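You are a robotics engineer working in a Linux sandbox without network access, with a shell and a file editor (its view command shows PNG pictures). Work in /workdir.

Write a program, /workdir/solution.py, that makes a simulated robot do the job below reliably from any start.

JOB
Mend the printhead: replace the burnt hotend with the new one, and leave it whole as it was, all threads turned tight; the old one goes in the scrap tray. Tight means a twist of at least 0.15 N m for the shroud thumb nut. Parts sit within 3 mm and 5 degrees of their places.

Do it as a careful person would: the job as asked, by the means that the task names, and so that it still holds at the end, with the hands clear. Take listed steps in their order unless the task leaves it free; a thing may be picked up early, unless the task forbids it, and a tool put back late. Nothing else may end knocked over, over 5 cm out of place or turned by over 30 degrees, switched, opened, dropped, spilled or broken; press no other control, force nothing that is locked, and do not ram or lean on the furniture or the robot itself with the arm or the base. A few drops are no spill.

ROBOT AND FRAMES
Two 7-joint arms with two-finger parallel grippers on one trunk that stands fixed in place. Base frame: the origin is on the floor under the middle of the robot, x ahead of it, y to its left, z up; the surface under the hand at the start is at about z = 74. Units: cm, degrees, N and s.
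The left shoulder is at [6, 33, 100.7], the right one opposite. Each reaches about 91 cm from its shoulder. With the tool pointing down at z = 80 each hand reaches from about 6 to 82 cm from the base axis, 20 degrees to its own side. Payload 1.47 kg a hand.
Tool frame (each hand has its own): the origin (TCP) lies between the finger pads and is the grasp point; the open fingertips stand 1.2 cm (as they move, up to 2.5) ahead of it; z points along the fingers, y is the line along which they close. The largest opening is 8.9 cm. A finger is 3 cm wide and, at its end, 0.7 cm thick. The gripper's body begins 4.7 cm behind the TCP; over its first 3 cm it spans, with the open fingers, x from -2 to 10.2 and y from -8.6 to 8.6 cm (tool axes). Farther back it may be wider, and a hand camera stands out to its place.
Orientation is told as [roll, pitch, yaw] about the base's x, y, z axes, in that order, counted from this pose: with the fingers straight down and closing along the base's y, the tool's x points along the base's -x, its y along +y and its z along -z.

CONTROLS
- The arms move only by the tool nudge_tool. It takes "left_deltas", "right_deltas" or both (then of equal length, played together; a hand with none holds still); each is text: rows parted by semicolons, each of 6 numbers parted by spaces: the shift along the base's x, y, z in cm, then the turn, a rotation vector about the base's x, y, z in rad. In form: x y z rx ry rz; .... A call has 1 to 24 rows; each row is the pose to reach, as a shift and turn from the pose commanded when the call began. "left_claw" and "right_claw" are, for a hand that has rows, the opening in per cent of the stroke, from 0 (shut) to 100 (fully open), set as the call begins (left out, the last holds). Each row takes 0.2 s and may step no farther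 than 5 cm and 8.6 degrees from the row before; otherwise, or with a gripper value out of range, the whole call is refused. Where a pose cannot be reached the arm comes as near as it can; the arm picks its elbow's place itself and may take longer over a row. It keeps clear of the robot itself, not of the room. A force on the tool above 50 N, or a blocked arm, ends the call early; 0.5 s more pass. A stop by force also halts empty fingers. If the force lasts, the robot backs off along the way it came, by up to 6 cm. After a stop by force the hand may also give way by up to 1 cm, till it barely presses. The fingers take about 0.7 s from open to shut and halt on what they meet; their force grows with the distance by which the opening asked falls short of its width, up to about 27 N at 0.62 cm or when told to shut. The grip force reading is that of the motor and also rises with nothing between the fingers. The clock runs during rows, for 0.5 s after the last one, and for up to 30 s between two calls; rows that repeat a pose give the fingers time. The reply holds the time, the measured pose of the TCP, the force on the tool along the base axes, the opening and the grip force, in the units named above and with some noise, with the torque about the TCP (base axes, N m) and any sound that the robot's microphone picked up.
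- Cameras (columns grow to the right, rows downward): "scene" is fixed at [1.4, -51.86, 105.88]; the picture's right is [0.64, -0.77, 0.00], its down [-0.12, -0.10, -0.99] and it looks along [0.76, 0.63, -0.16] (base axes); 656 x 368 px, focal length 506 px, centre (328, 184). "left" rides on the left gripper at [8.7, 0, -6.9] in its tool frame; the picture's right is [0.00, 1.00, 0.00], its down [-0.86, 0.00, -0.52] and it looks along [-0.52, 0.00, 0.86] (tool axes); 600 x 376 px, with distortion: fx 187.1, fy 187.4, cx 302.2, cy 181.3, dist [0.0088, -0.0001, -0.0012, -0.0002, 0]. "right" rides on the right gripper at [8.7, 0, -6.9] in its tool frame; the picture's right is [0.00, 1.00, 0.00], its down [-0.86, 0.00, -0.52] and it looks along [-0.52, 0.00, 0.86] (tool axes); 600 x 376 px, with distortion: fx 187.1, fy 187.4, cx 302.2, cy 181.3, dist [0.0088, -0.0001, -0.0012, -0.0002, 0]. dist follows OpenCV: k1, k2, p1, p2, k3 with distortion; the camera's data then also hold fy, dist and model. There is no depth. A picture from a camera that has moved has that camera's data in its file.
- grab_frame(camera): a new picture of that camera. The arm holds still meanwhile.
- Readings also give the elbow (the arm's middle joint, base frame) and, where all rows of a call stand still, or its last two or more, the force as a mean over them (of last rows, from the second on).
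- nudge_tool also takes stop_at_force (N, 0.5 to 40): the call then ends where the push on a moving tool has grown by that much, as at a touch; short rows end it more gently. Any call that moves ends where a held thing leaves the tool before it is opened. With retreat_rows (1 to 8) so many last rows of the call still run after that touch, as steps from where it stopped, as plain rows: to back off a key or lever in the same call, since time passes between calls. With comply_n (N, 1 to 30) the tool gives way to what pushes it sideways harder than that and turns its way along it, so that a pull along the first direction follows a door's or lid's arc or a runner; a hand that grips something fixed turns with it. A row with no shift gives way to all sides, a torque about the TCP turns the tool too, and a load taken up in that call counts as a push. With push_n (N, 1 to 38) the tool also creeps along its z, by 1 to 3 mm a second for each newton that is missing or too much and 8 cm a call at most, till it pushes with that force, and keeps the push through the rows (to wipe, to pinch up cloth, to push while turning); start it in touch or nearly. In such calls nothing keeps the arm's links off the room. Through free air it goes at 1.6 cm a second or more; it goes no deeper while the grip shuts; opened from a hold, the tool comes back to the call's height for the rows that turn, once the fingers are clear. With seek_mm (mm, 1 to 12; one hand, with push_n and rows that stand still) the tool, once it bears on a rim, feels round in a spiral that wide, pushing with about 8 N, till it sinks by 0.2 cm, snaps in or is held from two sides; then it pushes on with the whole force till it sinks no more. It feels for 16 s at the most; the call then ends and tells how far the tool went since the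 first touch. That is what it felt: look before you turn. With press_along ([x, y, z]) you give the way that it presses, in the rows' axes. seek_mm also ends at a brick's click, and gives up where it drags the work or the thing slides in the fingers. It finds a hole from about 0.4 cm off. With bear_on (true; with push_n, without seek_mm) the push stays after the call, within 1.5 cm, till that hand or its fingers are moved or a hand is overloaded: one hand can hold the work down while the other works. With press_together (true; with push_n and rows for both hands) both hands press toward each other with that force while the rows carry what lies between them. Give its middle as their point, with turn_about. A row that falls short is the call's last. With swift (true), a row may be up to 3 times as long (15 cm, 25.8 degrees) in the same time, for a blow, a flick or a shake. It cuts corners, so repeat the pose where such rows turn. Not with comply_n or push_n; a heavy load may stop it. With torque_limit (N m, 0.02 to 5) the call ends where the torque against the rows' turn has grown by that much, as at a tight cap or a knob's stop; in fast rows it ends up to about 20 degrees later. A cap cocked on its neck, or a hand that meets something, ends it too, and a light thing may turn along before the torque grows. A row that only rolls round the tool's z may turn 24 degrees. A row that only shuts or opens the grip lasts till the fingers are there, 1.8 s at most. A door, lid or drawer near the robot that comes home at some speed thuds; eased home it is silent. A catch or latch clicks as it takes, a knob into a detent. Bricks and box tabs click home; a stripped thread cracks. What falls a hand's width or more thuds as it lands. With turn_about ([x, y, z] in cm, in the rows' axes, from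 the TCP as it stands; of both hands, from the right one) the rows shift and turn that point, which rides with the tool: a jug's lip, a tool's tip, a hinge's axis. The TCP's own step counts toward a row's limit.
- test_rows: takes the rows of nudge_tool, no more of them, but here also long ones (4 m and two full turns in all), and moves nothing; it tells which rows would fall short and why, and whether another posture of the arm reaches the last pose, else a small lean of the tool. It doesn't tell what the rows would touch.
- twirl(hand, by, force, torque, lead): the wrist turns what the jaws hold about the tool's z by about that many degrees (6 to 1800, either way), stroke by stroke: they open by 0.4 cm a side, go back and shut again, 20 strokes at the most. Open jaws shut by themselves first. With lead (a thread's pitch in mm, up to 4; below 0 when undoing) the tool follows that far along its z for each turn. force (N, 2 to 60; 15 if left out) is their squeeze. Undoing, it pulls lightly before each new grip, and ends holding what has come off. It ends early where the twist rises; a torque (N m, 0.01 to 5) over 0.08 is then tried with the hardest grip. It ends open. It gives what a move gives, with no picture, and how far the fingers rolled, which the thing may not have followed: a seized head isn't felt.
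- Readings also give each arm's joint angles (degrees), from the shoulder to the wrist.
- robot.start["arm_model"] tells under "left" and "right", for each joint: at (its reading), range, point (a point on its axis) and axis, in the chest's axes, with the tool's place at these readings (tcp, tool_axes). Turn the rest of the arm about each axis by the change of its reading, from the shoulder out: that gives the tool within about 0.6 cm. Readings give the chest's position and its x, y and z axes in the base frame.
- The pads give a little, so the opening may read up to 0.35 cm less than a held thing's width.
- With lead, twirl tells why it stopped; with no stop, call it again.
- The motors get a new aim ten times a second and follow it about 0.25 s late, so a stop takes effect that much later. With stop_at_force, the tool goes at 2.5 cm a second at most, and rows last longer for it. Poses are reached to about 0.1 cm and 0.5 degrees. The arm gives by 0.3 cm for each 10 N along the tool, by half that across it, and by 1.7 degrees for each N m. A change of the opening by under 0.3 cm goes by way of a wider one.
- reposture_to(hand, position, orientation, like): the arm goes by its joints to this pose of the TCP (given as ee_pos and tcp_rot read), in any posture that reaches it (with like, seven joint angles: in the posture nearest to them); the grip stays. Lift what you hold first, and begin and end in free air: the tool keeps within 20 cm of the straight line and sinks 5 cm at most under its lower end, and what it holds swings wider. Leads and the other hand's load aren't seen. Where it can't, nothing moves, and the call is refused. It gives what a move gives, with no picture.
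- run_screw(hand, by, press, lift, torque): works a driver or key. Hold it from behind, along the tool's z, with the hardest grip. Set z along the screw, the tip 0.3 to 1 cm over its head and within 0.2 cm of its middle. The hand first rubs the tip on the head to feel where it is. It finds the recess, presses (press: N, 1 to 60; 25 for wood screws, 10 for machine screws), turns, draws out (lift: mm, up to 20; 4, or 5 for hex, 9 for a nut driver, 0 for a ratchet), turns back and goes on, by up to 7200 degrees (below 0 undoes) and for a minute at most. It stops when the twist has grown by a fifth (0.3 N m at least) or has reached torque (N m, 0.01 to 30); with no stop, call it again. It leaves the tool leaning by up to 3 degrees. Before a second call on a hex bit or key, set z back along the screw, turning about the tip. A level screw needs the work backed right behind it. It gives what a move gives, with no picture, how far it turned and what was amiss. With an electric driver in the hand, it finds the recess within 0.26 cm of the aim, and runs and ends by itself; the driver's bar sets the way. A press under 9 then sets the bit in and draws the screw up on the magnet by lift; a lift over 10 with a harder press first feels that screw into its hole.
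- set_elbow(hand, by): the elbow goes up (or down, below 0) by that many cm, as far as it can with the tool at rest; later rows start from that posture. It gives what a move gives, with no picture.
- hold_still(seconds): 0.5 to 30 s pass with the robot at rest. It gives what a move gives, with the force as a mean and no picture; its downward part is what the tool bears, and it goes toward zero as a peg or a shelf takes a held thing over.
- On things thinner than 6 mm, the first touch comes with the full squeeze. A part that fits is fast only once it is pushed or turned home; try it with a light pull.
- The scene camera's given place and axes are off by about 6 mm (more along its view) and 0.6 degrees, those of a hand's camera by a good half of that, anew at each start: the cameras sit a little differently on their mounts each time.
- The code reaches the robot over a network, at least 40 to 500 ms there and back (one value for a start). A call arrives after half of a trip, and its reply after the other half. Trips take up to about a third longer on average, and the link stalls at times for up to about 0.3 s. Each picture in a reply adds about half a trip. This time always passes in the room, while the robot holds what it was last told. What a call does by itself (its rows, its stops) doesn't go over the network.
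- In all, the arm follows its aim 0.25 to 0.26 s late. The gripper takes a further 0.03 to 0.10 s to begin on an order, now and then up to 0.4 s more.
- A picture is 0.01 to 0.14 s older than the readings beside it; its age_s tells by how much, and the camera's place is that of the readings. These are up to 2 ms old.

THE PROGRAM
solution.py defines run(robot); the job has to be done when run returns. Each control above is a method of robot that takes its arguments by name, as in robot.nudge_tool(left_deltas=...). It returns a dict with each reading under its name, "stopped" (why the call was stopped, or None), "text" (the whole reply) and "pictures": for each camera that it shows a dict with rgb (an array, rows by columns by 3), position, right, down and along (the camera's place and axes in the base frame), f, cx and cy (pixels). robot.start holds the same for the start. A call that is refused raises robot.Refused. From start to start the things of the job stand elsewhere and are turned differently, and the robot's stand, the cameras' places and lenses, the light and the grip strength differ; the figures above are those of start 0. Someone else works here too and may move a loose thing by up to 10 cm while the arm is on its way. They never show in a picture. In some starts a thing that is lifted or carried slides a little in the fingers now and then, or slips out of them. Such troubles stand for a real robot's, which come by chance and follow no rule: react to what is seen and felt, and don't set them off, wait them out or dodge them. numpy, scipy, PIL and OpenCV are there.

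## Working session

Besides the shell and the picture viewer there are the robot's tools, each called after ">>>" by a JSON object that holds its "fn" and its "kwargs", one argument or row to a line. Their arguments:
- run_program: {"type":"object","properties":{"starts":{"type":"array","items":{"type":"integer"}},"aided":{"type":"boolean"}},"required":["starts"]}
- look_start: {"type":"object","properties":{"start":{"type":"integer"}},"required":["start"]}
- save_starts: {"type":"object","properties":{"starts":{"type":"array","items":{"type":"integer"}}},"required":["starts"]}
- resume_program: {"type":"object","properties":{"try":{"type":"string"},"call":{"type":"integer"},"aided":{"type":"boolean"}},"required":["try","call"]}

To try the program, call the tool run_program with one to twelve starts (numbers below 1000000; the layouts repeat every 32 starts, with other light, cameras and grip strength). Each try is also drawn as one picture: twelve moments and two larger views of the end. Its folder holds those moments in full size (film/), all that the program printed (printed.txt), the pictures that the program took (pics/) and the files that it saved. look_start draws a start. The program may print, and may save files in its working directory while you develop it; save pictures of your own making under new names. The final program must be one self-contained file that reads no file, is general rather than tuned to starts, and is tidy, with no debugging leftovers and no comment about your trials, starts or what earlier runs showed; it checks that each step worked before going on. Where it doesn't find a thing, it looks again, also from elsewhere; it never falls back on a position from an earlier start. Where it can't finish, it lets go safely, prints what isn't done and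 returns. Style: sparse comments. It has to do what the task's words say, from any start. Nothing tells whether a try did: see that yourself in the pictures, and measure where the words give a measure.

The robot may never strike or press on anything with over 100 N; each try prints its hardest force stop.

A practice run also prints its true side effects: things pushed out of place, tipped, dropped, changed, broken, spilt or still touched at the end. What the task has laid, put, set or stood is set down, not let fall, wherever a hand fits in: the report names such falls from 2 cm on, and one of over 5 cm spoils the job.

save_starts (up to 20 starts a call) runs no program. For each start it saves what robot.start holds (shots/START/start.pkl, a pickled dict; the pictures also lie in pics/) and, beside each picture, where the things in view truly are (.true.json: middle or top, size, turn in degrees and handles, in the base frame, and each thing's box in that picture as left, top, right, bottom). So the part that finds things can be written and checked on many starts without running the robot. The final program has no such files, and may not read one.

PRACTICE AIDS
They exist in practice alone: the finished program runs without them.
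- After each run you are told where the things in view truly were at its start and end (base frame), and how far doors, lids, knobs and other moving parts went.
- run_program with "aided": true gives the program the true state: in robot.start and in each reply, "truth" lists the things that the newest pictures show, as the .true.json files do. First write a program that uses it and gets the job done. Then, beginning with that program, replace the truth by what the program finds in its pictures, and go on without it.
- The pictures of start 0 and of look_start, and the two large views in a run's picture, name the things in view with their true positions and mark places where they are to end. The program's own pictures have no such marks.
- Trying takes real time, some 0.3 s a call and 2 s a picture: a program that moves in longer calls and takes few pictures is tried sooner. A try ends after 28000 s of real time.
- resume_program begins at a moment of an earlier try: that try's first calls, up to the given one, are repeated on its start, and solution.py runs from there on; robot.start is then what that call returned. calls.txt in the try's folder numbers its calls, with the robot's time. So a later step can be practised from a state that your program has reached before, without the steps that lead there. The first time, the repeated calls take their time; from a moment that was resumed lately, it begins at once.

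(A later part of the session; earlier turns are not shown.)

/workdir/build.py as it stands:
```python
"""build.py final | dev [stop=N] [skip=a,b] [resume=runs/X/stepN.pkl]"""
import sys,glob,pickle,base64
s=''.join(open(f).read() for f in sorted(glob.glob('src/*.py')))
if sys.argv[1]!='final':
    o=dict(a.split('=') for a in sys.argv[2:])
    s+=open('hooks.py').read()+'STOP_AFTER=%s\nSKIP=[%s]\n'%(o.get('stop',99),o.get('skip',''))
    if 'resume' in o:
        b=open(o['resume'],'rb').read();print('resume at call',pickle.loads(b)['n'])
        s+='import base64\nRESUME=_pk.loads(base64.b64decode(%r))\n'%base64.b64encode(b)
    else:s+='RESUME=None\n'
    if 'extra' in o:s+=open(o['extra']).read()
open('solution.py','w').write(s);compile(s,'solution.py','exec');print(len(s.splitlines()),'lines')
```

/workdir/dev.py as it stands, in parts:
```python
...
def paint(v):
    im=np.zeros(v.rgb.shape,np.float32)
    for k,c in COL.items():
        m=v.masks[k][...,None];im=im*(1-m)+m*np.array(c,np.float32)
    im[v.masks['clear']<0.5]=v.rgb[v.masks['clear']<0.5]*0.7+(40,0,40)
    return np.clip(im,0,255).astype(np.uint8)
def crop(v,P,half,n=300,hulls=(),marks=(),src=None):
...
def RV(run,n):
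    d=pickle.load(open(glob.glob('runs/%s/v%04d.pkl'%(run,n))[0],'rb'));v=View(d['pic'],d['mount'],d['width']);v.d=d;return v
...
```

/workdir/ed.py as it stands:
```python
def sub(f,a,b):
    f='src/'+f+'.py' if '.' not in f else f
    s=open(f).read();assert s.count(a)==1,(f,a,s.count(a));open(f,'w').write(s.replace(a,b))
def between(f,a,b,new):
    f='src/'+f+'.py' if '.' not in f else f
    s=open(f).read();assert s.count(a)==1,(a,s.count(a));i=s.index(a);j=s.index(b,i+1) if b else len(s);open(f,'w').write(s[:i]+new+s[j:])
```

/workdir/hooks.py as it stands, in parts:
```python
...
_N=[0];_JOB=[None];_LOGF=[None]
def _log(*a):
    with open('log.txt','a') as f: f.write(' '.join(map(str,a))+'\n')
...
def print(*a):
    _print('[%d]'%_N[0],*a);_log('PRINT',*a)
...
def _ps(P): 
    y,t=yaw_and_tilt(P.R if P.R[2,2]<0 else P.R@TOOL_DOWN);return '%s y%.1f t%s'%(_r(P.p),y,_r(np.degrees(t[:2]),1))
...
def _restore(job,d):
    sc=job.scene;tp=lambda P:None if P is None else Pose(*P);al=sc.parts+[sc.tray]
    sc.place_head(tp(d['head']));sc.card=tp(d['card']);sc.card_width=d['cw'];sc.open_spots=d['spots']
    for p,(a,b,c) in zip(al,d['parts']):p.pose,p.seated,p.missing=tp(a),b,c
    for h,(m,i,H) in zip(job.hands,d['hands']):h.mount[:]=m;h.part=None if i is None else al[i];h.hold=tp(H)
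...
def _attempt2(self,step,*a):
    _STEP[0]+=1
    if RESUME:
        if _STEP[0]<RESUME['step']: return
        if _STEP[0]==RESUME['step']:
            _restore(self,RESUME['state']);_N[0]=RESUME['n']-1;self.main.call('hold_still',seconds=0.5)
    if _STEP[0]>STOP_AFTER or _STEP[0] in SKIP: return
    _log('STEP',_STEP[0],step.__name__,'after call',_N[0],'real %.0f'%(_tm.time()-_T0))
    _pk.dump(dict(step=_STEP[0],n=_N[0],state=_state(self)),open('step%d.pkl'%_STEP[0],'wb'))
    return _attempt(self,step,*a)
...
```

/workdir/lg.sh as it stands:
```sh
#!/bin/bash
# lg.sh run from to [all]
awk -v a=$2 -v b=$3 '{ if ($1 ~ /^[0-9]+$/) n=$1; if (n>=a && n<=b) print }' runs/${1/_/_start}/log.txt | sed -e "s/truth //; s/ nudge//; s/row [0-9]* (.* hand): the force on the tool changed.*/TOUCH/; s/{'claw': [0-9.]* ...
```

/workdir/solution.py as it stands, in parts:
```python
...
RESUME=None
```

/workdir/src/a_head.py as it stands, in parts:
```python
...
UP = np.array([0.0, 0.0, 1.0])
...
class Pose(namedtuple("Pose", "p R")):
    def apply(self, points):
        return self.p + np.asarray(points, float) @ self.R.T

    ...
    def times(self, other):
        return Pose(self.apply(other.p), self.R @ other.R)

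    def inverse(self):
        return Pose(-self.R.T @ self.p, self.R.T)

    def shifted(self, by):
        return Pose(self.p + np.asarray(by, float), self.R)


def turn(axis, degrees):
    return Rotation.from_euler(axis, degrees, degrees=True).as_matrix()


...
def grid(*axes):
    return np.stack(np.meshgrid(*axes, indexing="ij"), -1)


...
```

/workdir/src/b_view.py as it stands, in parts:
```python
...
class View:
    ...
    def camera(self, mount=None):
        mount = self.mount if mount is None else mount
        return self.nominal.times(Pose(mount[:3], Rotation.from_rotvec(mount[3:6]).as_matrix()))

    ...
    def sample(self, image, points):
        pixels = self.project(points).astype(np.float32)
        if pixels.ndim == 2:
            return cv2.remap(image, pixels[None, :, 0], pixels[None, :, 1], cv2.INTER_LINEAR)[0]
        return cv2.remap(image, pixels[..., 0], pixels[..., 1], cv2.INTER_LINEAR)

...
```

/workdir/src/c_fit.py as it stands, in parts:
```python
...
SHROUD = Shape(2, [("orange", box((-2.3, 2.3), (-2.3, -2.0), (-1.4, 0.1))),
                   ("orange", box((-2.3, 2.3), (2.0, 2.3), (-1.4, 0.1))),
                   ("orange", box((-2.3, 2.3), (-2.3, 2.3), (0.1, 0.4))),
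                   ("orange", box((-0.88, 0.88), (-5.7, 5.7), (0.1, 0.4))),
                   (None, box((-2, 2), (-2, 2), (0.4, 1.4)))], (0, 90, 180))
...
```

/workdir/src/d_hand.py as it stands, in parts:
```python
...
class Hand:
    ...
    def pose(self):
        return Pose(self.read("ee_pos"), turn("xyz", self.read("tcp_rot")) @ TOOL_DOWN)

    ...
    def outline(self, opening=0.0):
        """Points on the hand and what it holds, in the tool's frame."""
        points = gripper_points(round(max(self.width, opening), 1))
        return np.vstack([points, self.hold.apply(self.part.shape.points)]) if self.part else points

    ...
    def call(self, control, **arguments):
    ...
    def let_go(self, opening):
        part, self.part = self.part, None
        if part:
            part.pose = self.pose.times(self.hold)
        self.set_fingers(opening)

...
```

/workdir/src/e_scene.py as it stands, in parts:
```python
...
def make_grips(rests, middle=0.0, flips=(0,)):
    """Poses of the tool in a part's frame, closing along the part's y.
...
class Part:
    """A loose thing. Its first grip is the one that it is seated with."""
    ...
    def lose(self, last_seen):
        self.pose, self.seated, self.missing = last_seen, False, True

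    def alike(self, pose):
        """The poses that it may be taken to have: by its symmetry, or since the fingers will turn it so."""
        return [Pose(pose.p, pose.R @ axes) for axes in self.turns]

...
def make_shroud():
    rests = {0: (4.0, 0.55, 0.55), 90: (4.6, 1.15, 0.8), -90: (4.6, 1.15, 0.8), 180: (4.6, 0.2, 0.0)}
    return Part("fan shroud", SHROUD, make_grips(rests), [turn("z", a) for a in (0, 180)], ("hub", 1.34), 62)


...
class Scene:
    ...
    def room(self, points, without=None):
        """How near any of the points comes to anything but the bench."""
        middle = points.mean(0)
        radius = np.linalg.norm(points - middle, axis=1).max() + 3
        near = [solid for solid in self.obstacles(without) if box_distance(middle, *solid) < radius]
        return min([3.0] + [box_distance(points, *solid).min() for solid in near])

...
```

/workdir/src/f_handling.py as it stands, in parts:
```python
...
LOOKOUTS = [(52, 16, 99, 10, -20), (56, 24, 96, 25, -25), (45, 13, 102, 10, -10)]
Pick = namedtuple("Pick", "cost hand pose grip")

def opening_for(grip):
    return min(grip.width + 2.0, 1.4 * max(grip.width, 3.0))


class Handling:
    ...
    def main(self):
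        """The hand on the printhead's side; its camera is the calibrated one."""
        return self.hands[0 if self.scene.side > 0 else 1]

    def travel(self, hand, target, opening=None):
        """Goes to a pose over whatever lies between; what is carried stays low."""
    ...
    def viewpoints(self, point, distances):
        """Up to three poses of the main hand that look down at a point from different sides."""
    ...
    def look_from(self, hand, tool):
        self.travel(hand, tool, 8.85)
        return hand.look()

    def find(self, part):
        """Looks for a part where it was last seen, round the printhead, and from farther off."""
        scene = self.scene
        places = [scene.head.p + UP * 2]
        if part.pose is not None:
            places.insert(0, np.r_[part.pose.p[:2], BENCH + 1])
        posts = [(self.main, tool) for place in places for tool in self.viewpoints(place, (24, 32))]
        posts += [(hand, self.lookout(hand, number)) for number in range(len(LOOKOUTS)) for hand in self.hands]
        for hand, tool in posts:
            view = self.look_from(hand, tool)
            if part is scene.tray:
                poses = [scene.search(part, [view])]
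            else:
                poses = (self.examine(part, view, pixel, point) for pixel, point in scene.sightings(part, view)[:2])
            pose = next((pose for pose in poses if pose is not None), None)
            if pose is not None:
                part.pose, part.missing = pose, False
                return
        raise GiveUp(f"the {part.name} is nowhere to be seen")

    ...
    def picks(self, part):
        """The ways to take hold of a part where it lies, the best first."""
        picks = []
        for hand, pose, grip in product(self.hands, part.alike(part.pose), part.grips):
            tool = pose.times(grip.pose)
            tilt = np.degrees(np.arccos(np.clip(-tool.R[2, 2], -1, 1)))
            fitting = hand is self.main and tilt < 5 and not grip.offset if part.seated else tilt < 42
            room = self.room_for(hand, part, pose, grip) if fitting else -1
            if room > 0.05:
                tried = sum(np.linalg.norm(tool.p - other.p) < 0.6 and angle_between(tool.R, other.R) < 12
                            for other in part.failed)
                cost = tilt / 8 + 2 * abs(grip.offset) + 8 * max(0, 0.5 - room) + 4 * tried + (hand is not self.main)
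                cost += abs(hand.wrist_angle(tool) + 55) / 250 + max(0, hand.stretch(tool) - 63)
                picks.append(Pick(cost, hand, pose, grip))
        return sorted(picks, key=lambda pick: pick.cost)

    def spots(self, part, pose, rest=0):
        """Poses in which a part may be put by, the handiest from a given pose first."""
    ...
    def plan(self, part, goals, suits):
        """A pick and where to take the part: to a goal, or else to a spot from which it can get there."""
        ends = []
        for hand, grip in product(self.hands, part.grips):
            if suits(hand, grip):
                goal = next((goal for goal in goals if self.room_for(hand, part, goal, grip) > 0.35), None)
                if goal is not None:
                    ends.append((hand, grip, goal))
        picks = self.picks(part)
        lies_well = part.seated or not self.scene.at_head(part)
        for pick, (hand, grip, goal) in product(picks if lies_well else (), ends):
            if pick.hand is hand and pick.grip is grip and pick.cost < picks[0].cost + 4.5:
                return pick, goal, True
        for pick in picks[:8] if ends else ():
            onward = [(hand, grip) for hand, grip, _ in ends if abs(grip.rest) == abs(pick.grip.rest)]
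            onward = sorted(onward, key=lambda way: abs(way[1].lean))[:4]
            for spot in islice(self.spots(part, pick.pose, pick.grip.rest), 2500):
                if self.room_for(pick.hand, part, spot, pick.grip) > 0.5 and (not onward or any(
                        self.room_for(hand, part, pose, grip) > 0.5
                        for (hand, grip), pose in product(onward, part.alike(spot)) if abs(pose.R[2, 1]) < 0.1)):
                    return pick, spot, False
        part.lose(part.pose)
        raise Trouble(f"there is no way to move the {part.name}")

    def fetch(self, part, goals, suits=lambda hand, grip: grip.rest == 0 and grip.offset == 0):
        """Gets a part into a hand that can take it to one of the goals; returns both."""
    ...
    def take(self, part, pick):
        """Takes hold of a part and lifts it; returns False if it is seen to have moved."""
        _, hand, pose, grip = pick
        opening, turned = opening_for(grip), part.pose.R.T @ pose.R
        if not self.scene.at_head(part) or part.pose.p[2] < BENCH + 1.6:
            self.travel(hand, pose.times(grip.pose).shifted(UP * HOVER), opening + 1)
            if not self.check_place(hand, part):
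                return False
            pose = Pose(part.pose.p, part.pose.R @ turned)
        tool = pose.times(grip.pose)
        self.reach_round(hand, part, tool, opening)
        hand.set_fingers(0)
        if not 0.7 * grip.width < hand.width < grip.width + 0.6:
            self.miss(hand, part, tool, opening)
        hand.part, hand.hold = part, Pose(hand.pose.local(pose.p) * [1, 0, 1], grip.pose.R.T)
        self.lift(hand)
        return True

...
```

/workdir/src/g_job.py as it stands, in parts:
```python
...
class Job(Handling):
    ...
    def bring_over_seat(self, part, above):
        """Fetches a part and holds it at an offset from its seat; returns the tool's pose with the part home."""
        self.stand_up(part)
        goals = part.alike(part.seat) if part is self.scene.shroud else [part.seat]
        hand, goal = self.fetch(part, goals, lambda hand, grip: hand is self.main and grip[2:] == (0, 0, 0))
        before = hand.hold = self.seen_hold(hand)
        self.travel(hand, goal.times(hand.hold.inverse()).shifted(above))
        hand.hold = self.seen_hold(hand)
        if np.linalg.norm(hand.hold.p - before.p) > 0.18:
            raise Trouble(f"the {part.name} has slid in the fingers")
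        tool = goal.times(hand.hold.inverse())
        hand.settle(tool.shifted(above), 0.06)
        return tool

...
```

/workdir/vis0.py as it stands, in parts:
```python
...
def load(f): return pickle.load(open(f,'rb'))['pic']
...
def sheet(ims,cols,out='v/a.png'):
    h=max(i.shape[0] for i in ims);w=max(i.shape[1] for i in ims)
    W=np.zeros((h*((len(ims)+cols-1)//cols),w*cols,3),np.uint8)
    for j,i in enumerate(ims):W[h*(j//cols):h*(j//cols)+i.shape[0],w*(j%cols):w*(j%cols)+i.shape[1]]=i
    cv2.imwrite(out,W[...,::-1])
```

```bash
cd /workdir && cat > /tmp/e.py <<'EOF'
from ed import *
sub('f_handling','"cost hand pose grip")','"cost hand pose grip opening")')
sub('f_handling','''            if room > 0.05:
''','''            if room > -0.5:
''')
sub('f_handling','''picks.append(Pick(cost, hand, pose, grip))''','''picks.append(Pick(cost, hand, pose, grip, opening_for(grip) - 2 * max(0, 0.15 - room)))''')
sub('f_handling','''        _, hand, pose, grip = pick
        opening, turned = opening_for(grip), part.pose.R.T @ pose.R
''','''        _, hand, pose, grip, opening = pick
        turned = part.pose.R.T @ pose.R
''')
sub('f_handling','picks[:8] if ends','picks[:5] if ends')
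sub('f_handling','islice(self.spots(part, pick.pose, pick.grip.rest), 2500)','self.spots(part, pick.pose, pick.grip.rest)')
EOF
python3 /tmp/e.py; for i in 29 34 44; do python3 mock2.py $i 1; done; grep -n "look\|STEP" runs/018_start1/log.txt | sed -n 10,30p | tr '\n' ';'; grep -n "look\|STEP" runs/018_start3/log.txt | sed -n 10,30p | tr '\n' ';';  grep -n "look\|STEP" runs/018_start21/log.txt | sed -n 10,30p | tr '\n' ';'
```

```text
29 L29 burnt hotend 0 [-4.4  0.5  1.5] yaw -264 ok cpu 1 sim 49 bL bL [] 
34 L2 burnt hotend 0 [ 2.6 -6.7  3.8] yaw -125 ok cpu 1 sim 58 bL bR [] 
44 L21 burnt hotend 0 [-9.1 -2.4  3.9] yaw -11 ok cpu 1 sim 39 bR [] 
58:STEP 2 take_off_nut after call 17 real 21;74:  33 look left;77:STEP 3 take_off_nut after call 33 real 212;94:  50 look left;97:STEP 4 take_off_shroud after call 50 real 343;107:  59 look left;120:  68 look left;123:STEP 5 scrap_old_hotend after call 68 real 368;140:  83 look right;151:  91 look right;156:  93 look right;165:  99 look right;169: 100 look right;173:STEP 6 fit_new_hotend after call 100 real 408;179: 105 look left;186: 110 look left;194: 115 look left;206: 124 look left;209:STEP 7 fit_shroud after call 124 real 442;214: 128 look left;220: 132 look left;58:STEP 2 take_off_nut after call 17 real 21;77:  36 look left;80:STEP 3 take_off_nut after call 36 real 219;98:  54 look left;101:STEP 4 take_off_shroud after call 54 real 354;109:  61 look left;122:  70 look left;125:STEP 5 scrap_old_hotend after call 70 real 373;145:  88 look right;153:  94 look right;162: 100 look right;166: 101 look right;170:STEP 6 fit_new_hotend after call 101 real 407;175: 105 look left;181: 109 look left;188: 112 look left;192: 114 look left;198: 118 look left;205: 122 look left;217: 131 look left;220:STEP 7 fit_shroud after call 131 real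 447;57:STEP 2 take_off_nut after call 17 real 19;75:  35 look left;78:STEP 3 take_off_nut after call 35 real 206;99:  56 look left;103:STEP 4 take_off_shroud after call 56 real 345;111:  63 look left;124:  72 look left;127:STEP 5 scrap_old_hotend after call 72 real 367;146:  89 look right;154:  95 look right;164: 102 look right;168: 103 look right;172:STEP 6 fit_new_hotend after call 103 real 401;177: 107 look left;185: 112 look left;201: 123 look left;208: 127 look left;216: 131 look left;226: 138 look left;229:STEP 7 fit_shroud after call 138 real 443;234: 142 look left;
```

```bash
cd /workdir && cat > /tmp/d.py <<'EOF'
from dev import *
ims=[]
for r,n,P in [('018_start1',68,(66.5,10.5,77)),('018_start1',115,(66.5,10.5,77)),('018_start3',70,(71.5,15.5,77)),('018_start21',72,(66.5,10.5,77)),('018_start8',66,(66.5,15.5,77)),('018_start22',68,(66.5,10.5,77))]:
    v=RV(r,n);ims+=[crop(v,P,8,330),crop(v,P,8,330,src=paint(v))]
sheet(ims,4)
EOF
python3 /tmp/d.py
```

```text
(no output)
```

View /workdir/v/a.png

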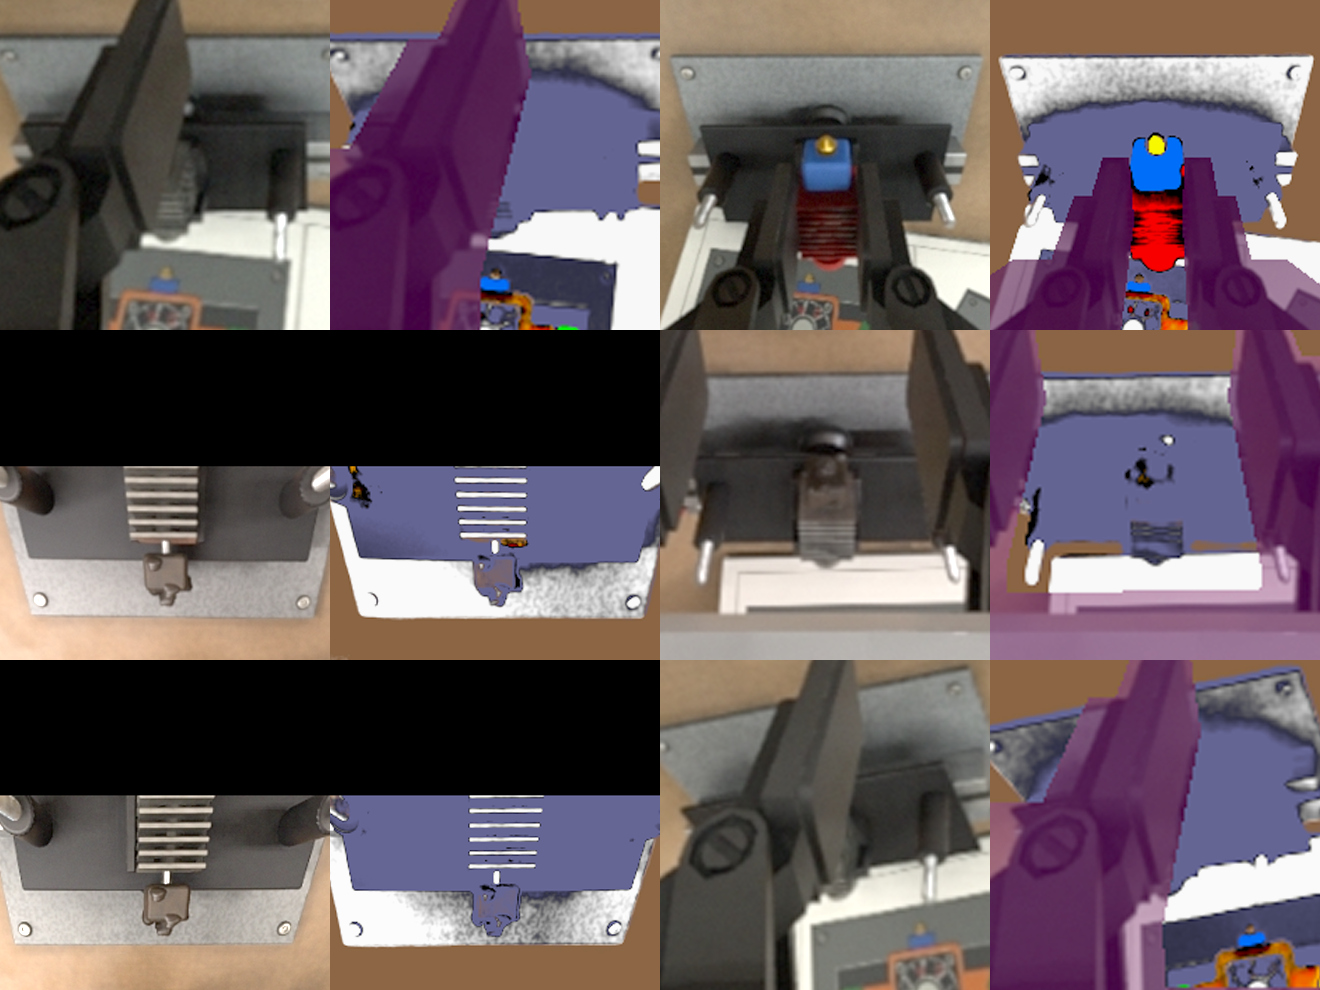

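```bash
cd /workdir; python3 build.py dev
```

```text
1403 lines
```

>>> {"fn": "run_program", "kwargs": {
  "starts": [3,22,31],
  "aided": true
}}

```text
start 3: the program ran to its end; ended at 962 s after 183 calls; force stops 0; side effects: none; picture: runs/022_start3/film.png
truly, at the start (base frame, cm): new hotend middle [56.2, -9.7, 75.1], turned -150.0 degrees; fan shroud middle [71.5, 15.5, 79.1], turned -90.0 degrees; shroud thumb nut middle [71.5, 20.3, 80.4], turned -90.0 degrees; shroud thumb nut middle [71.5, 10.7, 80.4], turned -90.0 degrees; burnt hotend middle [71.2, 15.5, 78.0], turned -90.0 degrees; scrap top [82.4, -5.9, 74.4], turned -101.0 degrees
truly, at the end (base frame, cm): new hotend middle [71.2, 15.5, 78.0], turned -90.0 degrees; fan shroud middle [71.5, 15.4, 79.1], turned -90.0 degrees; shroud thumb nut middle [71.5, 20.3, 80.4], turned -99.0 degrees; shroud thumb nut middle [71.5, 10.7, 80.4], turned -92.0 degrees; burnt hotend middle [82.3, -6.0, 75.5], turned -90.0 degrees; scrap top [82.4, -5.9, 74.4], turned -101.0 degrees
[109] Trying again: the new hotend does not go into its cradle.
[180] The printhead is mended.

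start 22: the program ran to its end; ended at 898 s after 160 calls; force stops 0; side effects: none; picture: runs/022_start22/film.png
truly, at the start (base frame, cm): new hotend middle [62.5, -5.3, 75.1], turned -98.0 degrees; fan shroud middle [66.5, 10.5, 79.1], turned -90.0 degrees; shroud thumb nut middle [66.5, 15.3, 80.4], turned -90.0 degrees; shroud thumb nut middle [66.5, 5.7, 80.4], turned -90.0 degrees; burnt hotend middle [66.2, 10.5, 78.0], turned -90.0 degrees; scrap top [84.1, -8.4, 74.4], turned -88.0 degrees
truly, at the end (base frame, cm): new hotend middle [66.2, 10.6, 78.0], turned -90.0 degrees; fan shroud middle [66.5, 10.4, 79.1], turned -90.0 degrees; shroud thumb nut middle [66.5, 15.3, 80.4], turned -94.0 degrees; shroud thumb nut middle [66.5, 5.7, 80.4], turned -93.0 degrees; burnt hotend middle [83.9, -8.9, 75.5], turned -90.0 degrees; scrap top [84.1, -8.4, 74.4], turned -88.0 degrees; stepper driver module middle [44.2, 60.0, 75.9], turned -90.0 degrees; stepper driver module middle [48.4, 60.0, 75.9], turned 90.0 degrees; stepper driver module middle [44.2, 64.5, 75.9], turned 90.0 degrees; stepper driver module middle [48.4, 64.5, 75.9], turned -90.0 degrees
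[158] The printhead is mended.

start 31: the program ran to its end; ended at 1036 s after 188 calls; force stops 0; side effects: none; picture: runs/022_start31/film.png
truly, at the start (base frame, cm): new hotend middle [74.7, 5.3, 75.1], turned 146.0 degrees; fan shroud middle [66.5, 5.5, 79.1], turned -90.0 degrees; shroud thumb nut middle [66.5, 10.3, 80.4], turned -90.0 degrees; shroud thumb nut middle [66.5, 0.7, 80.4], turned -90.0 degrees; burnt hotend middle [66.2, 5.5, 78.0], turned -90.0 degrees; scrap top [57.5, -17.2, 74.4], turned -76.0 degrees; scrap tray middle [57.5, -17.2, 75.4], turned -76.0 degrees
truly, at the end (base frame, cm): new hotend middle [66.2, 5.6, 78.0], turned -90.0 degrees; fan shroud middle [66.5, 5.4, 79.1], turned 90.0 degrees; shroud thumb nut middle [66.5, 10.3, 80.4], turned -110.0 degrees; shroud thumb nut middle [66.5, 0.7, 80.4], turned 0.0 degrees; burnt hotend middle [57.0, -17.4, 75.5], turned -90.0 degrees; scrap top [57.5, -17.2, 74.4], turned -76.0 degrees; scrap tray middle [57.5, -17.2, 75.4], turned -76.0 degrees
[50] Trying again: the thumb nut slipped out of the fingers.
[120] Trying again: the thumb nut is not where it was.
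[185] The printhead is mended.
```

```bash
cd /workdir; rm -rf src_v2; cp -r src src_v2; ./lg.sh 022_3 84 128; grep "END real" runs/022_*/log.txt
```

```text
  84  494.5 r 15 [80.93,-6.02,77.69] y-179.8 t[-0.1,25.0] w 2.22 F [-0.7,-0.3,0.8] J7 23.4 {'force': 2.5}  ow 10 (right hand): the force on the tool changed by as much as
  85  495.8 r 2 [80.83,-6.08,77.7] y-179.8 t[-0.1,25.0] w 3.38 F [0.0,-0.1,0.6] J7 23.3   
  86  497.4 r 5 [80.95,-6.02,82.13] y-179.8 t[-0.1,25.0] w 3.38 F [0.5,-0.8,0.7] J7 22.8   
  87 look right
   burnt hotend [82.3,-6.0,75.5] -90.0 0 [74.4,76.6] in tool [-1.58,-0.0,6.58]
   scrap tray [82.4,-5.9,75.4] -101.0 0 [74.0,76.8] in tool [-1.53,-0.1,6.71]
   fit yellow [82.55,-6.12,75.4] y78.5 moved [0.02,-0.04,0.0] score 0.92
   fit yellow [82.55,-6.12,75.4] y78.5 moved [-0.01,0.0,0.0] score 0.92
     == search cpu 0.1 [82.55,-6.12,75.4] y78.5
  88 look right
   burnt hotend [82.3,-6.0,75.5] -90.0 0 [74.4,76.6] in tool [-1.58,-0.0,6.58]
   scrap tray [82.4,-5.9,75.4] -101.0 0 [74.0,76.8] in tool [-1.53,-0.1,6.71]
   fit grey [82.47,-6.23,75.5] y0.0 moved [-0.08,-0.22,0.0] score 0.82
STEP 6 fit_new_hotend after call 88 real 674
     == plan cpu 0.1 ('new hotend','left','cost 0.1',(0,0,0),'to','[71.52,15.46,78.0] y-0.0',True)
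     == take new hotend left (0,0,0) cost 0.1
  89  502.9 r 20 [42.01,-26.82,98.46] y-50.4 t[0.3,3.3] w 3.38 F [-0.5,0.9,0.1] J7 -126.5   
  90  504.5 r 5 [36.07,-30.01,99.92] y-30.1 w 3.38 F [-0.1,0.4,-0.2] J7 -147.3   
  91  509.4 l 20 [55.27,-7.72,83.64] y114.9 w 5.19 F [0.1,-0.5,1.1] J7 -20.8   
  92  510.6 l 3 [56.02,-9.56,81.95] y118.7 w 5.19 F [0.5,-0.6,-0.1] J7 -16.5   
  93 look left
   new hotend [56.2,-9.7,75.1] -150.0 0 [74.0,76.2] in tool [0.17,-0.09,6.85]
   fit blue [56.31,-10.07,75.1] y-60.2 moved [-0.1,0.08,0.0] score 0.83
  94  512.1 l 3 [56.01,-9.44,80.27] y119.6 w 4.22 F [-0.3,0.8,-0.3] J7 -15.6   
  95  514.6 l 9 [56.06,-9.56,77.36] y119.6 w 4.22 F [0.0,-0.1,0.6] J7 -15.3 {'force': 5.0}  
  96  515.8 l 2 [56.05,-9.56,77.36] y120.0 w 2.21 F [-0.5,-0.5,0.9] J7 -15.0   
  97 look left
   new hotend [56.2,-9.7,75.1] -150.0 0 [74.0,76.2] in tool [0.21,-0.06,2.26]
   fit blue [56.39,-10.16,75.1] y-60.0 moved [0.06,-0.1,-0.0] score 0.76
     == seen_hold cpu 0.1 [0.7,0.0,2.26]
  98  520.9 l 20 [66.44,8.56,83.23] y163.5 w 2.21 F [-0.4,0.2,-0.4] J7 5.6   
  99  523.5 l 10 [70.46,15.4,82.22] y179.7 w 2.21 F [-0.6,0.5,-1.0] J7 13.7   
 100 look left
   new hotend [70.7,15.4,79.7] -90.0 0 [78.6,80.8] in tool [0.24,0.01,2.52]
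   fit blue [71.25,15.4,79.96] y-0.3 moved [0.09,-0.0,0.0] score 0.81
     == seen_hold cpu 0.1 [0.78,0.0,2.26]
 101  524.6 l 1 [70.46,15.38,82.24] y179.7 w 2.21 F [0.7,0.3,-0.7] J7 13.7   
 102  525.5 l 1 [70.5,15.51,82.12] y-179.8 w 2.21 F [0.4,1.0,-0.3] J7 13.6   
 103  526.3 l 1 [70.51,15.52,82.13] y-179.8 w 2.21 F [0.7,-0.2,-0.8] J7 14.0   
 104  527.1 l 1 [70.43,15.41,82.02] y179.8 w 2.21 F [-0.3,0.0,-0.5] J7 13.7   
 105  529.2 l 7 [70.46,15.39,81.54] y179.8 w 2.21 F [0.0,0.0,-0.9] J7 13.7 {'force': 3.0}  
 106  534.0 l 21 [71.02,15.4,81.47] y179.8 w 2.21 F [-1.2,-0.4,-0.9] J7 13.6 {'force': 2.5}  TOUCH
 107  538.0 l 17 [71.0,15.46,80.52] y179.8 w 2.21 F [-1.1,-0.3,-0.2] J7 13.5 {'force': 6.0}  TOUCH
 108  540.0 l 7 [71.02,15.45,80.51] y179.9 w 2.21 F [-6.7,2.3,10.3] J7 13.7 {'force': 14.0}  
 109  542.8 l 11 [71.14,15.44,81.91] y179.8 w 2.21 F [0.5,0.6,-0.6] J7 13.6 {'force': 15.0}  
PRINT Trying again: the new hotend does not go into its cradle.
 110  547.0 l 17 [62.33,4.34,79.91] y179.8 w 2.21 F [1.1,0.2,-0.5] J7 25.7   
 111  548.9 l 6 [62.64,4.44,78.24] y179.8 w 2.21 F [-0.2,0.8,-0.4] J7 25.5 {'force': 3.0}  
 112  550.9 l 15 [62.58,4.35,77.61] y179.8 w 2.21 F [-0.4,0.0,-0.1] J7 25.6 {'force': 2.5}   TOUCH
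 113  552.1 l 2 [62.59,4.38,77.62] y179.8 w 3.4 F [0.6,-0.5,0.6] J7 25.3   
 114  553.7 l 5 [62.66,4.38,82.08] y179.8 w 3.4 F [-0.3,-0.3,0.2] J7 25.5   
 115 look left
   new hotend [62.8,4.3,75.1] -90.0 0 [74.0,76.2] in tool [0.14,0.02,6.98]
   fit blue [63.01,4.25,75.1] y-0.7 moved [-0.34,-0.09,0.0] score 0.91
     == plan cpu 0.2 ('new hotend','left','cost 0.3',(0,0,0),'to','[71.52,15.46,78.0] y-0.0',True)
     == take new hotend left (0,0,0) cost 0.3
 116  555.8 l 2 [62.41,4.2,81.89] y179.4 w 5.2 F [-1.0,0.1,0.8] J7 25.9   
 117 look left
   new hotend [62.8,4.3,75.1] -90.0 0 [74.0,76.2] in tool [0.4,-0.04,6.79]
   fit blue [63.03,4.29,75.1] y-0.7 moved [0.01,0.03,0.0] score 0.90
 118  557.3 l 3 [62.43,4.32,80.34] y179.3 w 4.2 F [0.4,-0.2,0.8] J7 25.3   
 119  559.7 l 9 [62.42,4.3,77.38] y179.4 w 4.2 F [-0.4,-1.0,-0.1] J7 25.3 {'force': 5.0}  
 120  561.2 l 2 [62.42,4.3,77.39] y179.4 w 2.21 F [-0.4,-0.2,0.0] J7 25.3   
 121 look left
   new hotend [62.8,4.3,75.1] -91.0 0 [74.0,76.2] in tool [0.39,-0.01,2.29]
   nut [70.9,2.9,74.9] -35.0 0 [74.0,75.7] in tool [8.5,1.3,2.46]
   fit blue [63.13,4.28,75.1] y-0.6 moved [0.11,-0.0,-0.0] score 0.80
     == seen_hold cpu 0.1 [0.72,-0.0,2.29]
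 122  566.0 l 19 [70.53,15.41,82.19] y179.7 w 2.21 F [0.6,-0.2,-0.5] J7 13.8   
 123 look left
   new hotend [70.9,15.4,79.9] -90.0 1 [78.8,81.0] in tool [0.37,0.01,2.29]
   fit blue [71.25,15.41,79.9] y-0.3 moved [-0.01,0.0,-0.0] score 0.84
     == seen_hold cpu 0.1 [0.72,0.0,2.29]
 124  568.5 l 8 [70.49,15.44,81.38] y179.7 w 2.21 F [-0.1,0.0,-0.9] J7 13.8 {'force': 3.0}  
 125  572.0 l 21 [70.85,15.44,81.36] y179.7 w 2.21 F [-1.5,0.2,-0.1] J7 13.7 {'force': 2.5}  TOUCH
 126  576.0 l 15 [70.85,15.49,80.29] y179.7 w 2.21 F [-1.4,0.5,0.3] J7 13.7 {'force': 6.0}  TOUCH
 127  577.2 l 2 [70.91,15.55,80.26] y179.7 w 4.21 F [0.2,0.2,-0.6] J7 13.6   
 128  578.6 l 4 [70.86,15.49,83.32] y179.7 w 4.21 F [0.1,1.6,0.1] J7 13.8   
runs/022_start22/log.txt:END real 1058
runs/022_start3/log.txt:END real 1097
runs/022_start31/log.txt:END real 1208
```

```bash
cd /workdir && ./lg.sh 022_31 48 66 | grep -v "^   \(shroud\|fan\|burnt\|new\|scrap\)"; echo ....; ./lg.sh 022_31 114 132 | grep -v "^   \(fan\|burnt\|new\|scrap\)"
```

```text
  48  430.7 l 2 [66.45,0.78,83.57] y-39.6 w 2.14 F [-0.4,0.2,0.3] J7 160.5   
  49  433.4 l 10 [66.47,0.72,85.38] y-39.6 w 2.14 F [-1.0,0.5,-0.1] J7 160.8 {'force': 12.0}  
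  50  436.8 l 12 [65.05,-6.64,79.59] y-54.3 w 0.03 F [-0.6,0.2,0.1] J7 153.9   
PRINT Trying again: the thumb nut slipped out of the fingers.
  51  439.3 l 8 [59.39,-1.86,87.69] y-40.1 t[-0.2,-21.9] w 8.88 F [-0.2,-0.4,0.6] J7 155.6   
  52 look left
   nut [64.3,-7.3,75.1] -44.0 90 [73.7,76.5] in tool [-2.04,-0.95,14.39]
  53  444.0 l 17 [63.64,-8.35,83.38] y-130.0 w 8.88 F [-0.8,-0.3,0.6] J7 84.0   
  54 look left
   nut [64.3,-7.3,75.1] -44.0 90 [73.7,76.5] in tool [1.26,-0.15,8.28]
  55  448.2 l 15 [63.56,-6.72,83.24] y140.0 w 8.88 F [0.0,0.0,0.3] J7 -2.3   
  56 look left
   nut [64.3,-7.3,75.1] -44.0 90 [73.7,76.5] in tool [0.93,-0.03,8.14]
  57  452.5 l 15 [64.97,-6.63,83.37] y50.1 w 8.88 F [0.1,0.1,0.1] J7 -89.5   
  58 look left
   nut [64.3,-7.3,75.1] -44.0 90 [73.7,76.5] in tool [0.93,0.08,8.27]
   fit green [64.18,-7.43,74.85] y-90.6 moved [0.01,-0.02,0.0] score 0.63
   fit green [64.28,-7.35,75.08] y44.0 t[0.0,-90.0] moved [0.0,-0.0,0.0] score 0.81
   fit green [64.16,-7.41,74.85] y-82.5 moved [-0.01,-0.0,0.0] score 0.67
     == recognise cpu 1.8 ([64.28,-7.35,75.08],'x',[0.0,0.0,1.0],'z',[-0.72,-0.69,0.0])
STEP 4 take_off_shroud after call 58 real 641
     == take fan shroud left (0,0,0) cost 0.3
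  59  459.5 l 20 [66.58,5.48,85.11] y-179.9 w 5.6 F [0.4,0.0,-0.2] J7 24.6   
  60  462.1 l 9 [66.48,5.47,81.99] y-179.9 w 5.6 F [-0.2,-0.4,0.2] J7 24.6 {'force': 5.0}  
  61  464.0 l 2 [66.49,5.47,82.03] y-179.9 w 3.99 F [-0.7,0.5,-0.2] J7 24.6   
  62  466.8 l 10 [66.44,5.54,83.82] y-179.9 w 3.99 F [-0.3,-0.5,-0.4] J7 24.6 {'force': 12.0}  
  63  470.3 l 13 [56.08,5.39,80.97] y-179.9 w 3.99 F [0.5,0.2,0.1] J7 29.4   
  64  472.2 l 6 [56.06,5.49,79.13] y-179.9 w 3.99 F [-0.8,-0.6,0.1] J7 29.3 {'force': 3.0}  
  65  474.7 l 15 [56.06,5.41,78.3] y-179.9 w 3.99 F [-0.3,-0.1,1.2] J7 29.4 {'force': 2.5}   TOUCH
  66  476.1 l 2 [56.01,5.49,78.29] y-179.9 w 5.21 F [-0.2,-0.1,0.7] J7 29.4   
....
 114  563.7 l 24 [66.58,5.48,83.42] y0.3 w 3.99 F [-0.3,0.4,-0.6] J7 -142.8 {'force': 3.0}   TOUCH
 115  567.0 l 5 [66.49,5.48,82.13] y-0.7 w 3.99 F [-0.3,0.7,0.6] J7 -143.1 {'push_n': 6.0,'seek_mm': 3.0}  stopped in row 5 (left hand): it sank and bears again,or is hel
 116  568.4 l 2 [66.49,5.47,82.13] y-0.7 w 5.61 F [1.0,0.0,-0.4] J7 -143.1   
 117  569.9 l 4 [66.47,5.35,85.11] y-0.7 w 5.61 F [0.5,0.1,0.1] J7 -143.7   
 118 look left
   fit orange [66.53,5.42,79.1] y-0.3 moved [-0.0,-0.09,0.0] score 0.77
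STEP 8 fit_nut after call 118 real 761
     == plan cpu 0.3 ('thumb nut','left','cost 0.0',(0,0,0),'to','[66.51,10.31,80.35] y90.2',True)
     == take thumb nut left (0,0,0) cost 0.0
 119  575.3 l 19 [66.64,17.47,81.52] y120.5 w 5.2 F [0.9,0.8,-0.1] J7 -41.2   
 120 look left
   fit green [66.64,17.25,74.85] y-25.5 moved [-0.01,-0.14,0.0] score 0.00
PRINT Trying again: the thumb nut is not where it was.
 121  579.9 l 16 [64.75,16.67,89.5] y20.3 w 8.88 F [0.2,-0.3,-0.9] J7 -133.8   
 122 look left
 123  582.9 l 9 [74.95,20.58,83.24] y19.9 w 8.88 F [0.9,0.1,0.3] J7 -141.8   
 124 look left
   nut [73.9,20.2,74.9] -36.0 0 [74.0,75.7] in tool [1.09,0.0,8.34]
 125  587.1 l 15 [73.47,21.18,83.38] y110.0 w 8.88 F [-0.1,0.3,-0.5] J7 -56.3   
 126 look left
   nut [73.9,20.2,74.9] -36.0 0 [74.0,75.7] in tool [1.1,-0.07,8.48]
 127  591.3 l 15 [73.04,19.82,83.35] y-159.8 w 8.88 F [-0.3,0.4,0.1] J7 29.2   
 128 look left
   nut [73.9,20.2,74.9] -36.0 0 [74.0,75.7] in tool [0.92,-0.0,8.45]
   fit green [73.95,20.14,74.85] y133.3 moved [-0.0,-0.01,0.0] score 0.75
   fit green [73.99,20.22,75.08] y64.1 t[-0.0,-90.0] moved [0.03,0.07,0.0] score 0.71
   fit green [73.95,20.16,74.85] y135.0 moved [-0.0,0.0,0.0] score 0.72
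     == recognise cpu 1.6 ([73.95,20.14,74.85],'x',[-0.69,0.73,0.0],'z',[0.0,0.0,1.0])
     == plan cpu 0.2 ('thumb nut','left','cost 0.0',(0,0,0),'to','[66.51,10.31,80.35] y90.2',True)
     == take thumb nut left (0,0,0) cost 0.0
 129  597.2 l 12 [73.86,20.17,81.57] y133.2 w 5.23 F [0.6,0.3,-0.5] J7 -33.9   
 130 look left
   nut [73.9,20.2,74.9] -36.0 0 [74.0,75.7] in tool [0.02,-0.07,6.67]
   fit green [73.95,20.16,74.85] y137.9 moved [-0.0,0.03,0.0] score 0.71
 131  599.0 l 3 [73.97,20.09,80.05] y137.8 w 4.19 F [-0.5,-0.8,0.5] J7 -29.3   
 132  601.6 l 9 [74.07,20.18,76.97] y137.8 w 4.19 F [-1.0,-0.2,0.4] J7 -29.4 {'force': 5.0}  
```

```bash
cd /workdir && cat > /tmp/e.py <<'EOF'
from ed import *
sub('e_scene','''    rests = {0: (4.0, 0.55, 0.55), 90: (4.6, 1.15, 0.8), -90: (4.6, 1.15, 0.8), 180: (4.6, 0.2, 0.0)}
    return Part("fan shroud", SHROUD, make_grips(rests), [turn("z", a) for a in (0, 180)], ("hub", 1.34), 62)
''','''    rests = {0: (4.0, 0.55, 0.55), 90: (4.6, 1.15, 0.8), 180: (4.6, 0.2, 0.0)}
    return Part("fan shroud", SHROUD, make_grips(rests, flips=(0, 180)), mark=("hub", 1.34), tipping=62)
''')
sub('g_job','''        goals = part.alike(part.seat) if part is self.scene.shroud else [part.seat]
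        hand, goal = self.fetch(part, goals, lambda''','''        hand, goal = self.fetch(part, [part.seat], lambda''')
sub('e_scene','''    def alike(self, pose):''','''    def find_at(self, pose):
        """An upright shroud looks the same either way round: it is taken to have turned the least."""
        if self.shape is SHROUD and pose.R[2, 2] > 0.7 and pose.R[:, 0] @ self.pose.R[:, 0] < 0:
            pose = Pose(pose.p, pose.R @ turn("z", 180))
        self.pose, self.missing = pose, False

    def alike(self, pose):''')
sub('f_handling','''                part.pose, part.missing = pose, False
                return
''','''                return part.find_at(pose)
''')
EOF
python3 /tmp/e.py; python3 mock.py 31 6; for i in 1 6 16 19 26 33 38 45; do python3 mock2.py $i 1; done; cat > /tmp/d.py <<'EOF'
from dev import *
v=RV('021_start91',3);card=Pose(*pickle.load(open('lay.pkl','rb'))[27]['card']);C=Pose(card.p,card.R@turn('y',28))
P=C.apply(grid([0.],np.arange(22,-22,-.04),np.arange(30,0,-.04))[0].transpose(1,0,2))
im=v.sample(v.rgb,P);cv2.imwrite('v/a.png',im[...,::-1])
EOF
python3 /tmp/d.py; ls pics v | head -30
```

```text
31 cpu 3 sim 176 fL bL nL fL tL tL []
6 cpu 4 sim 217 fL bL bR nL fL tL tL []
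1 L15 fan shroud 180 [-11.3  11.7   1.4] yaw -247 ok cpu 3 sim 103 fL(180,-25,0) fL(90,-25,0) fL [] 
6 L14 fan shroud 90 [-7.  -3.3  2.3] yaw -4 ok cpu 2 sim 67 fL(90,-25,0) fL [] 
16 L17 fan shroud 180 [-12.2  -3.9   1.4] yaw -136 ok cpu 4 sim 103 fL(180,-25,0) fL(90,-25,0) fL [] 
19 L18 fan shroud 90 [ -8.8 -11.4   2.3] yaw -248 ok cpu 4 sim 98 fL(90,0,0) fL(90,-25,0) fL ['reach'] 
26 L27 fan shroud 90 [-12.7   5.5   2.3] yaw -67 ok cpu 2 sim 72 fL(90,-25,0) fL [] 
33 L28 fan shroud 90 [ 3.3 -6.4  5. ] yaw -148 ok cpu 3 sim 89 fL(90,0,-0.9) fL(90,-25,0) fL [] 
38 L7 fan shroud 0 [-0.3  3.5  6.5] yaw -24 ok cpu 1 sim 62 fL fL [] 
45 L29 fan shroud 180 [0.5 8.1 7. ] yaw -176 ok cpu 4 sim 137 fL(180,0,0) fL(180,-25,0) fL(90,-25,0) fL [] 
pics:

v:
a.png
b.png
scenes0.png
scenes1.png[ WARN:0@0.427] global loadsave.cpp:1063 imwrite_ Unsupported depth image for selected encoder is fallbacked to CV_8U.
```

View /workdir/v/a.png

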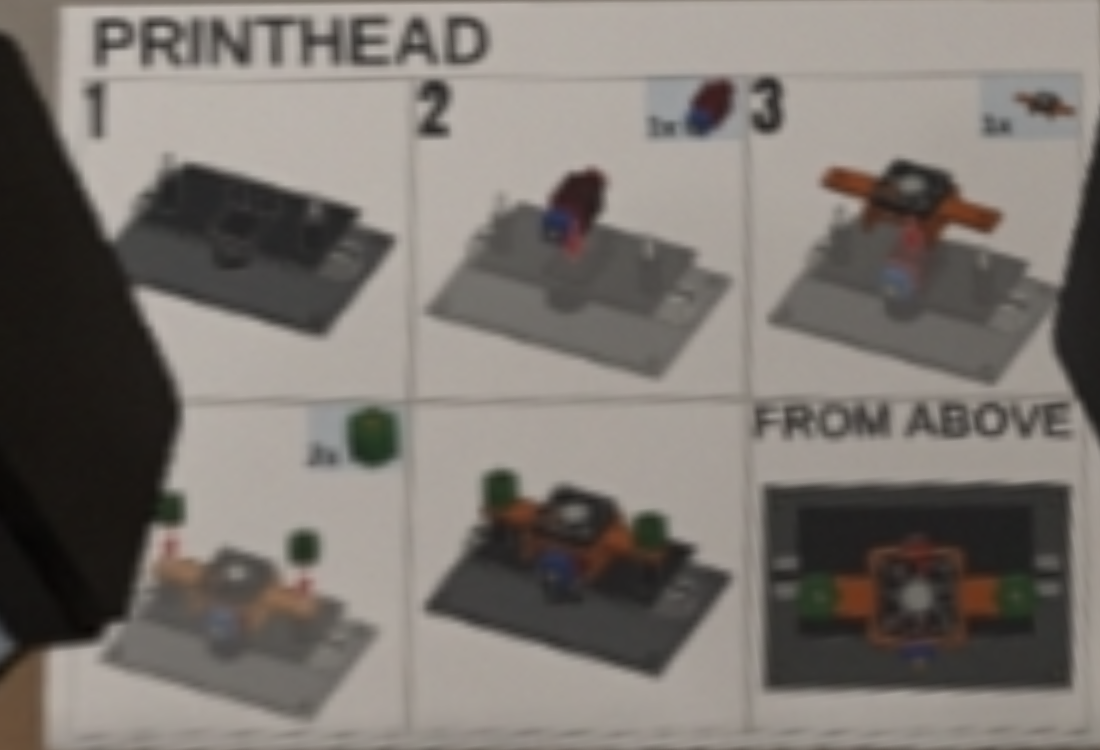

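```bash
cd /workdir && cat > /tmp/d.py <<'EOF'
from dev import *
for r,n,P in [('018_start3',70,(71.5,15.5,79.1)),('018_start8',66,(66.5,15.5,79.1)),('018_start21',72,(66.5,10.5,79.1))]:
    v=RV(r,n);xs=np.arange(-1.8,1.8,.02);G=np.array(P)+grid(xs,np.arange(-.8,.8,.1),[0.])[:,:,0]
    pr=v.sample(v.masks['light'],G).mean(1);pk=[round(xs[i],2) for i in range(2,len(xs)-2) if pr[i]==pr[max(0,i-6):i+7].max() and pr[i]!=0]
    print(r,v.camera().p.round(1),pk,np.ptp(pr[30:100]).round(2))
EOF
python3 /tmp/d.py; grep STEP runs/022_*/log.txt | cut -c6- | tr '\n' ';'
```

```text
018_start3 [69.3 14.6 90.2] [np.float64(-1.32), np.float64(-1.0), np.float64(-0.68), np.float64(-0.34), np.float64(0.0)] 1.5
018_start8 [64.4 17.  89.4] [np.float64(-1.34), np.float64(-1.0), np.float64(-0.68), np.float64(-0.34), np.float64(-0.02), np.float64(0.3)] 1.75
018_start21 [46.6 10.2 90.1] [np.float64(-1.08), np.float64(-0.72), np.float64(-0.18)] 0.26
022_start22/log.txt:STEP 1 survey after call 0 real 0;022_start22/log.txt:STEP 2 take_off_nut after call 17 real 41;022_start22/log.txt:STEP 3 take_off_nut after call 34 real 329;022_start22/log.txt:STEP 4 take_off_shroud after call 48 real 591;022_start22/log.txt:STEP 5 scrap_old_hotend after call 62 real 620;022_start22/log.txt:STEP 6 fit_new_hotend after call 89 real 680;022_start22/log.txt:STEP 7 fit_shroud after call 109 real 721;022_start22/log.txt:STEP 8 fit_nut after call 124 real 745;022_start22/log.txt:STEP 9 fit_nut after call 141 real 903;022_start3/log.txt:STEP 1 survey after call 0 real 0;022_start3/log.txt:STEP 2 take_off_nut after call 17 real 40;022_start3/log.txt:STEP 3 take_off_nut after call 31 real 317;022_start3/log.txt:STEP 4 take_off_shroud after call 47 real 586;022_start3/log.txt:STEP 5 scrap_old_hotend after call 59 real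 612;022_start3/log.txt:STEP 6 fit_new_hotend after call 88 real 674;022_start3/log.txt:STEP 7 fit_shroud after call 129 real 756;022_start3/log.txt:STEP 8 fit_nut after call 145 real 778;022_start3/log.txt:STEP 9 fit_nut after call 162 real 942;022_start31/log.txt:STEP 1 survey after call 0 real 0;022_start31/log.txt:STEP 2 take_off_nut after call 17 real 42;022_start31/log.txt:STEP 3 take_off_nut after call 41 real 359;022_start31/log.txt:STEP 4 take_off_shroud after call 58 real 641;022_start31/log.txt:STEP 5 scrap_old_hotend after call 68 real 666;022_start31/log.txt:STEP 6 fit_new_hotend after call 85 real 698;022_start31/log.txt:STEP 7 fit_shroud after call 103 real 734;022_start31/log.txt:STEP 8 fit_nut after call 118 real 761;022_start31/log.txt:STEP 9 fit_nut after call 144 real 951;
```

```bash
cd /workdir && cat > x_burnt.py <<'EOF'
def _truth(job,name):
    f=job.main.robot.grab_frame(camera='left');_N[0]+=1
    return next((t for t in f['truth'] if t['name']==name),None)
def _drop_at(job,hand,xy,yaw=0):
    sc=job.scene;P=hand.pose.times(hand.hold);G=Pose(sc.head.apply([xy[0],xy[1],3]),turn('z',yaw)@P.R);T=G.times(hand.hold.inverse())
    while sc.room(T.apply(hand.outline()),hand.part)<1.0: T=T.shifted(UP*.2)
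    job.travel(hand,T);part=hand.part;hand.let_go(hand.width+2);part.lose(part.pose);_log('DROPPED',part.name,xy,_ps(part.pose))
def run(robot):
    job=Job(robot);_restore(job,RESUME['state']);_N[0]=RESUME['n']-1;job.main.call('hold_still',seconds=0.5);sc=job.scene;part=sc.burnt
    for xy,yaw in [((0,0),0),((-1,0),0),((0,1.6),15),((-2.2,0),0),((0,-2.8),0),((-3.5,1),40),((1,4),30),((-1.5,-3),70),((2,-6),-20),((-5,-3),90)]:
        try:
            job.take(part,job.picks(part)[0]);hand=next(h for h in job.hands if h.part)
            _drop_at(job,hand,xy,yaw)
        except Exception as e: print('EXC',repr(e))
        for tool in job.viewpoints(sc.head.p+UP*3.5,(17,22)): job.look_from(job.main,tool)
        t=_truth(job,'burnt hotend');print(t and (t['centre'],t['yaw'],t['tilt']))
        if t:
            R=turn('z',t['yaw']+90);part.pose=Pose(np.array(t['centre'])+R[:,0]*.3,R);part.missing=False
EOF
python3 build.py dev resume=runs/022_start3/step5.pkl extra=x_burnt.py
```

```text
resume at call 59
1426 lines
```

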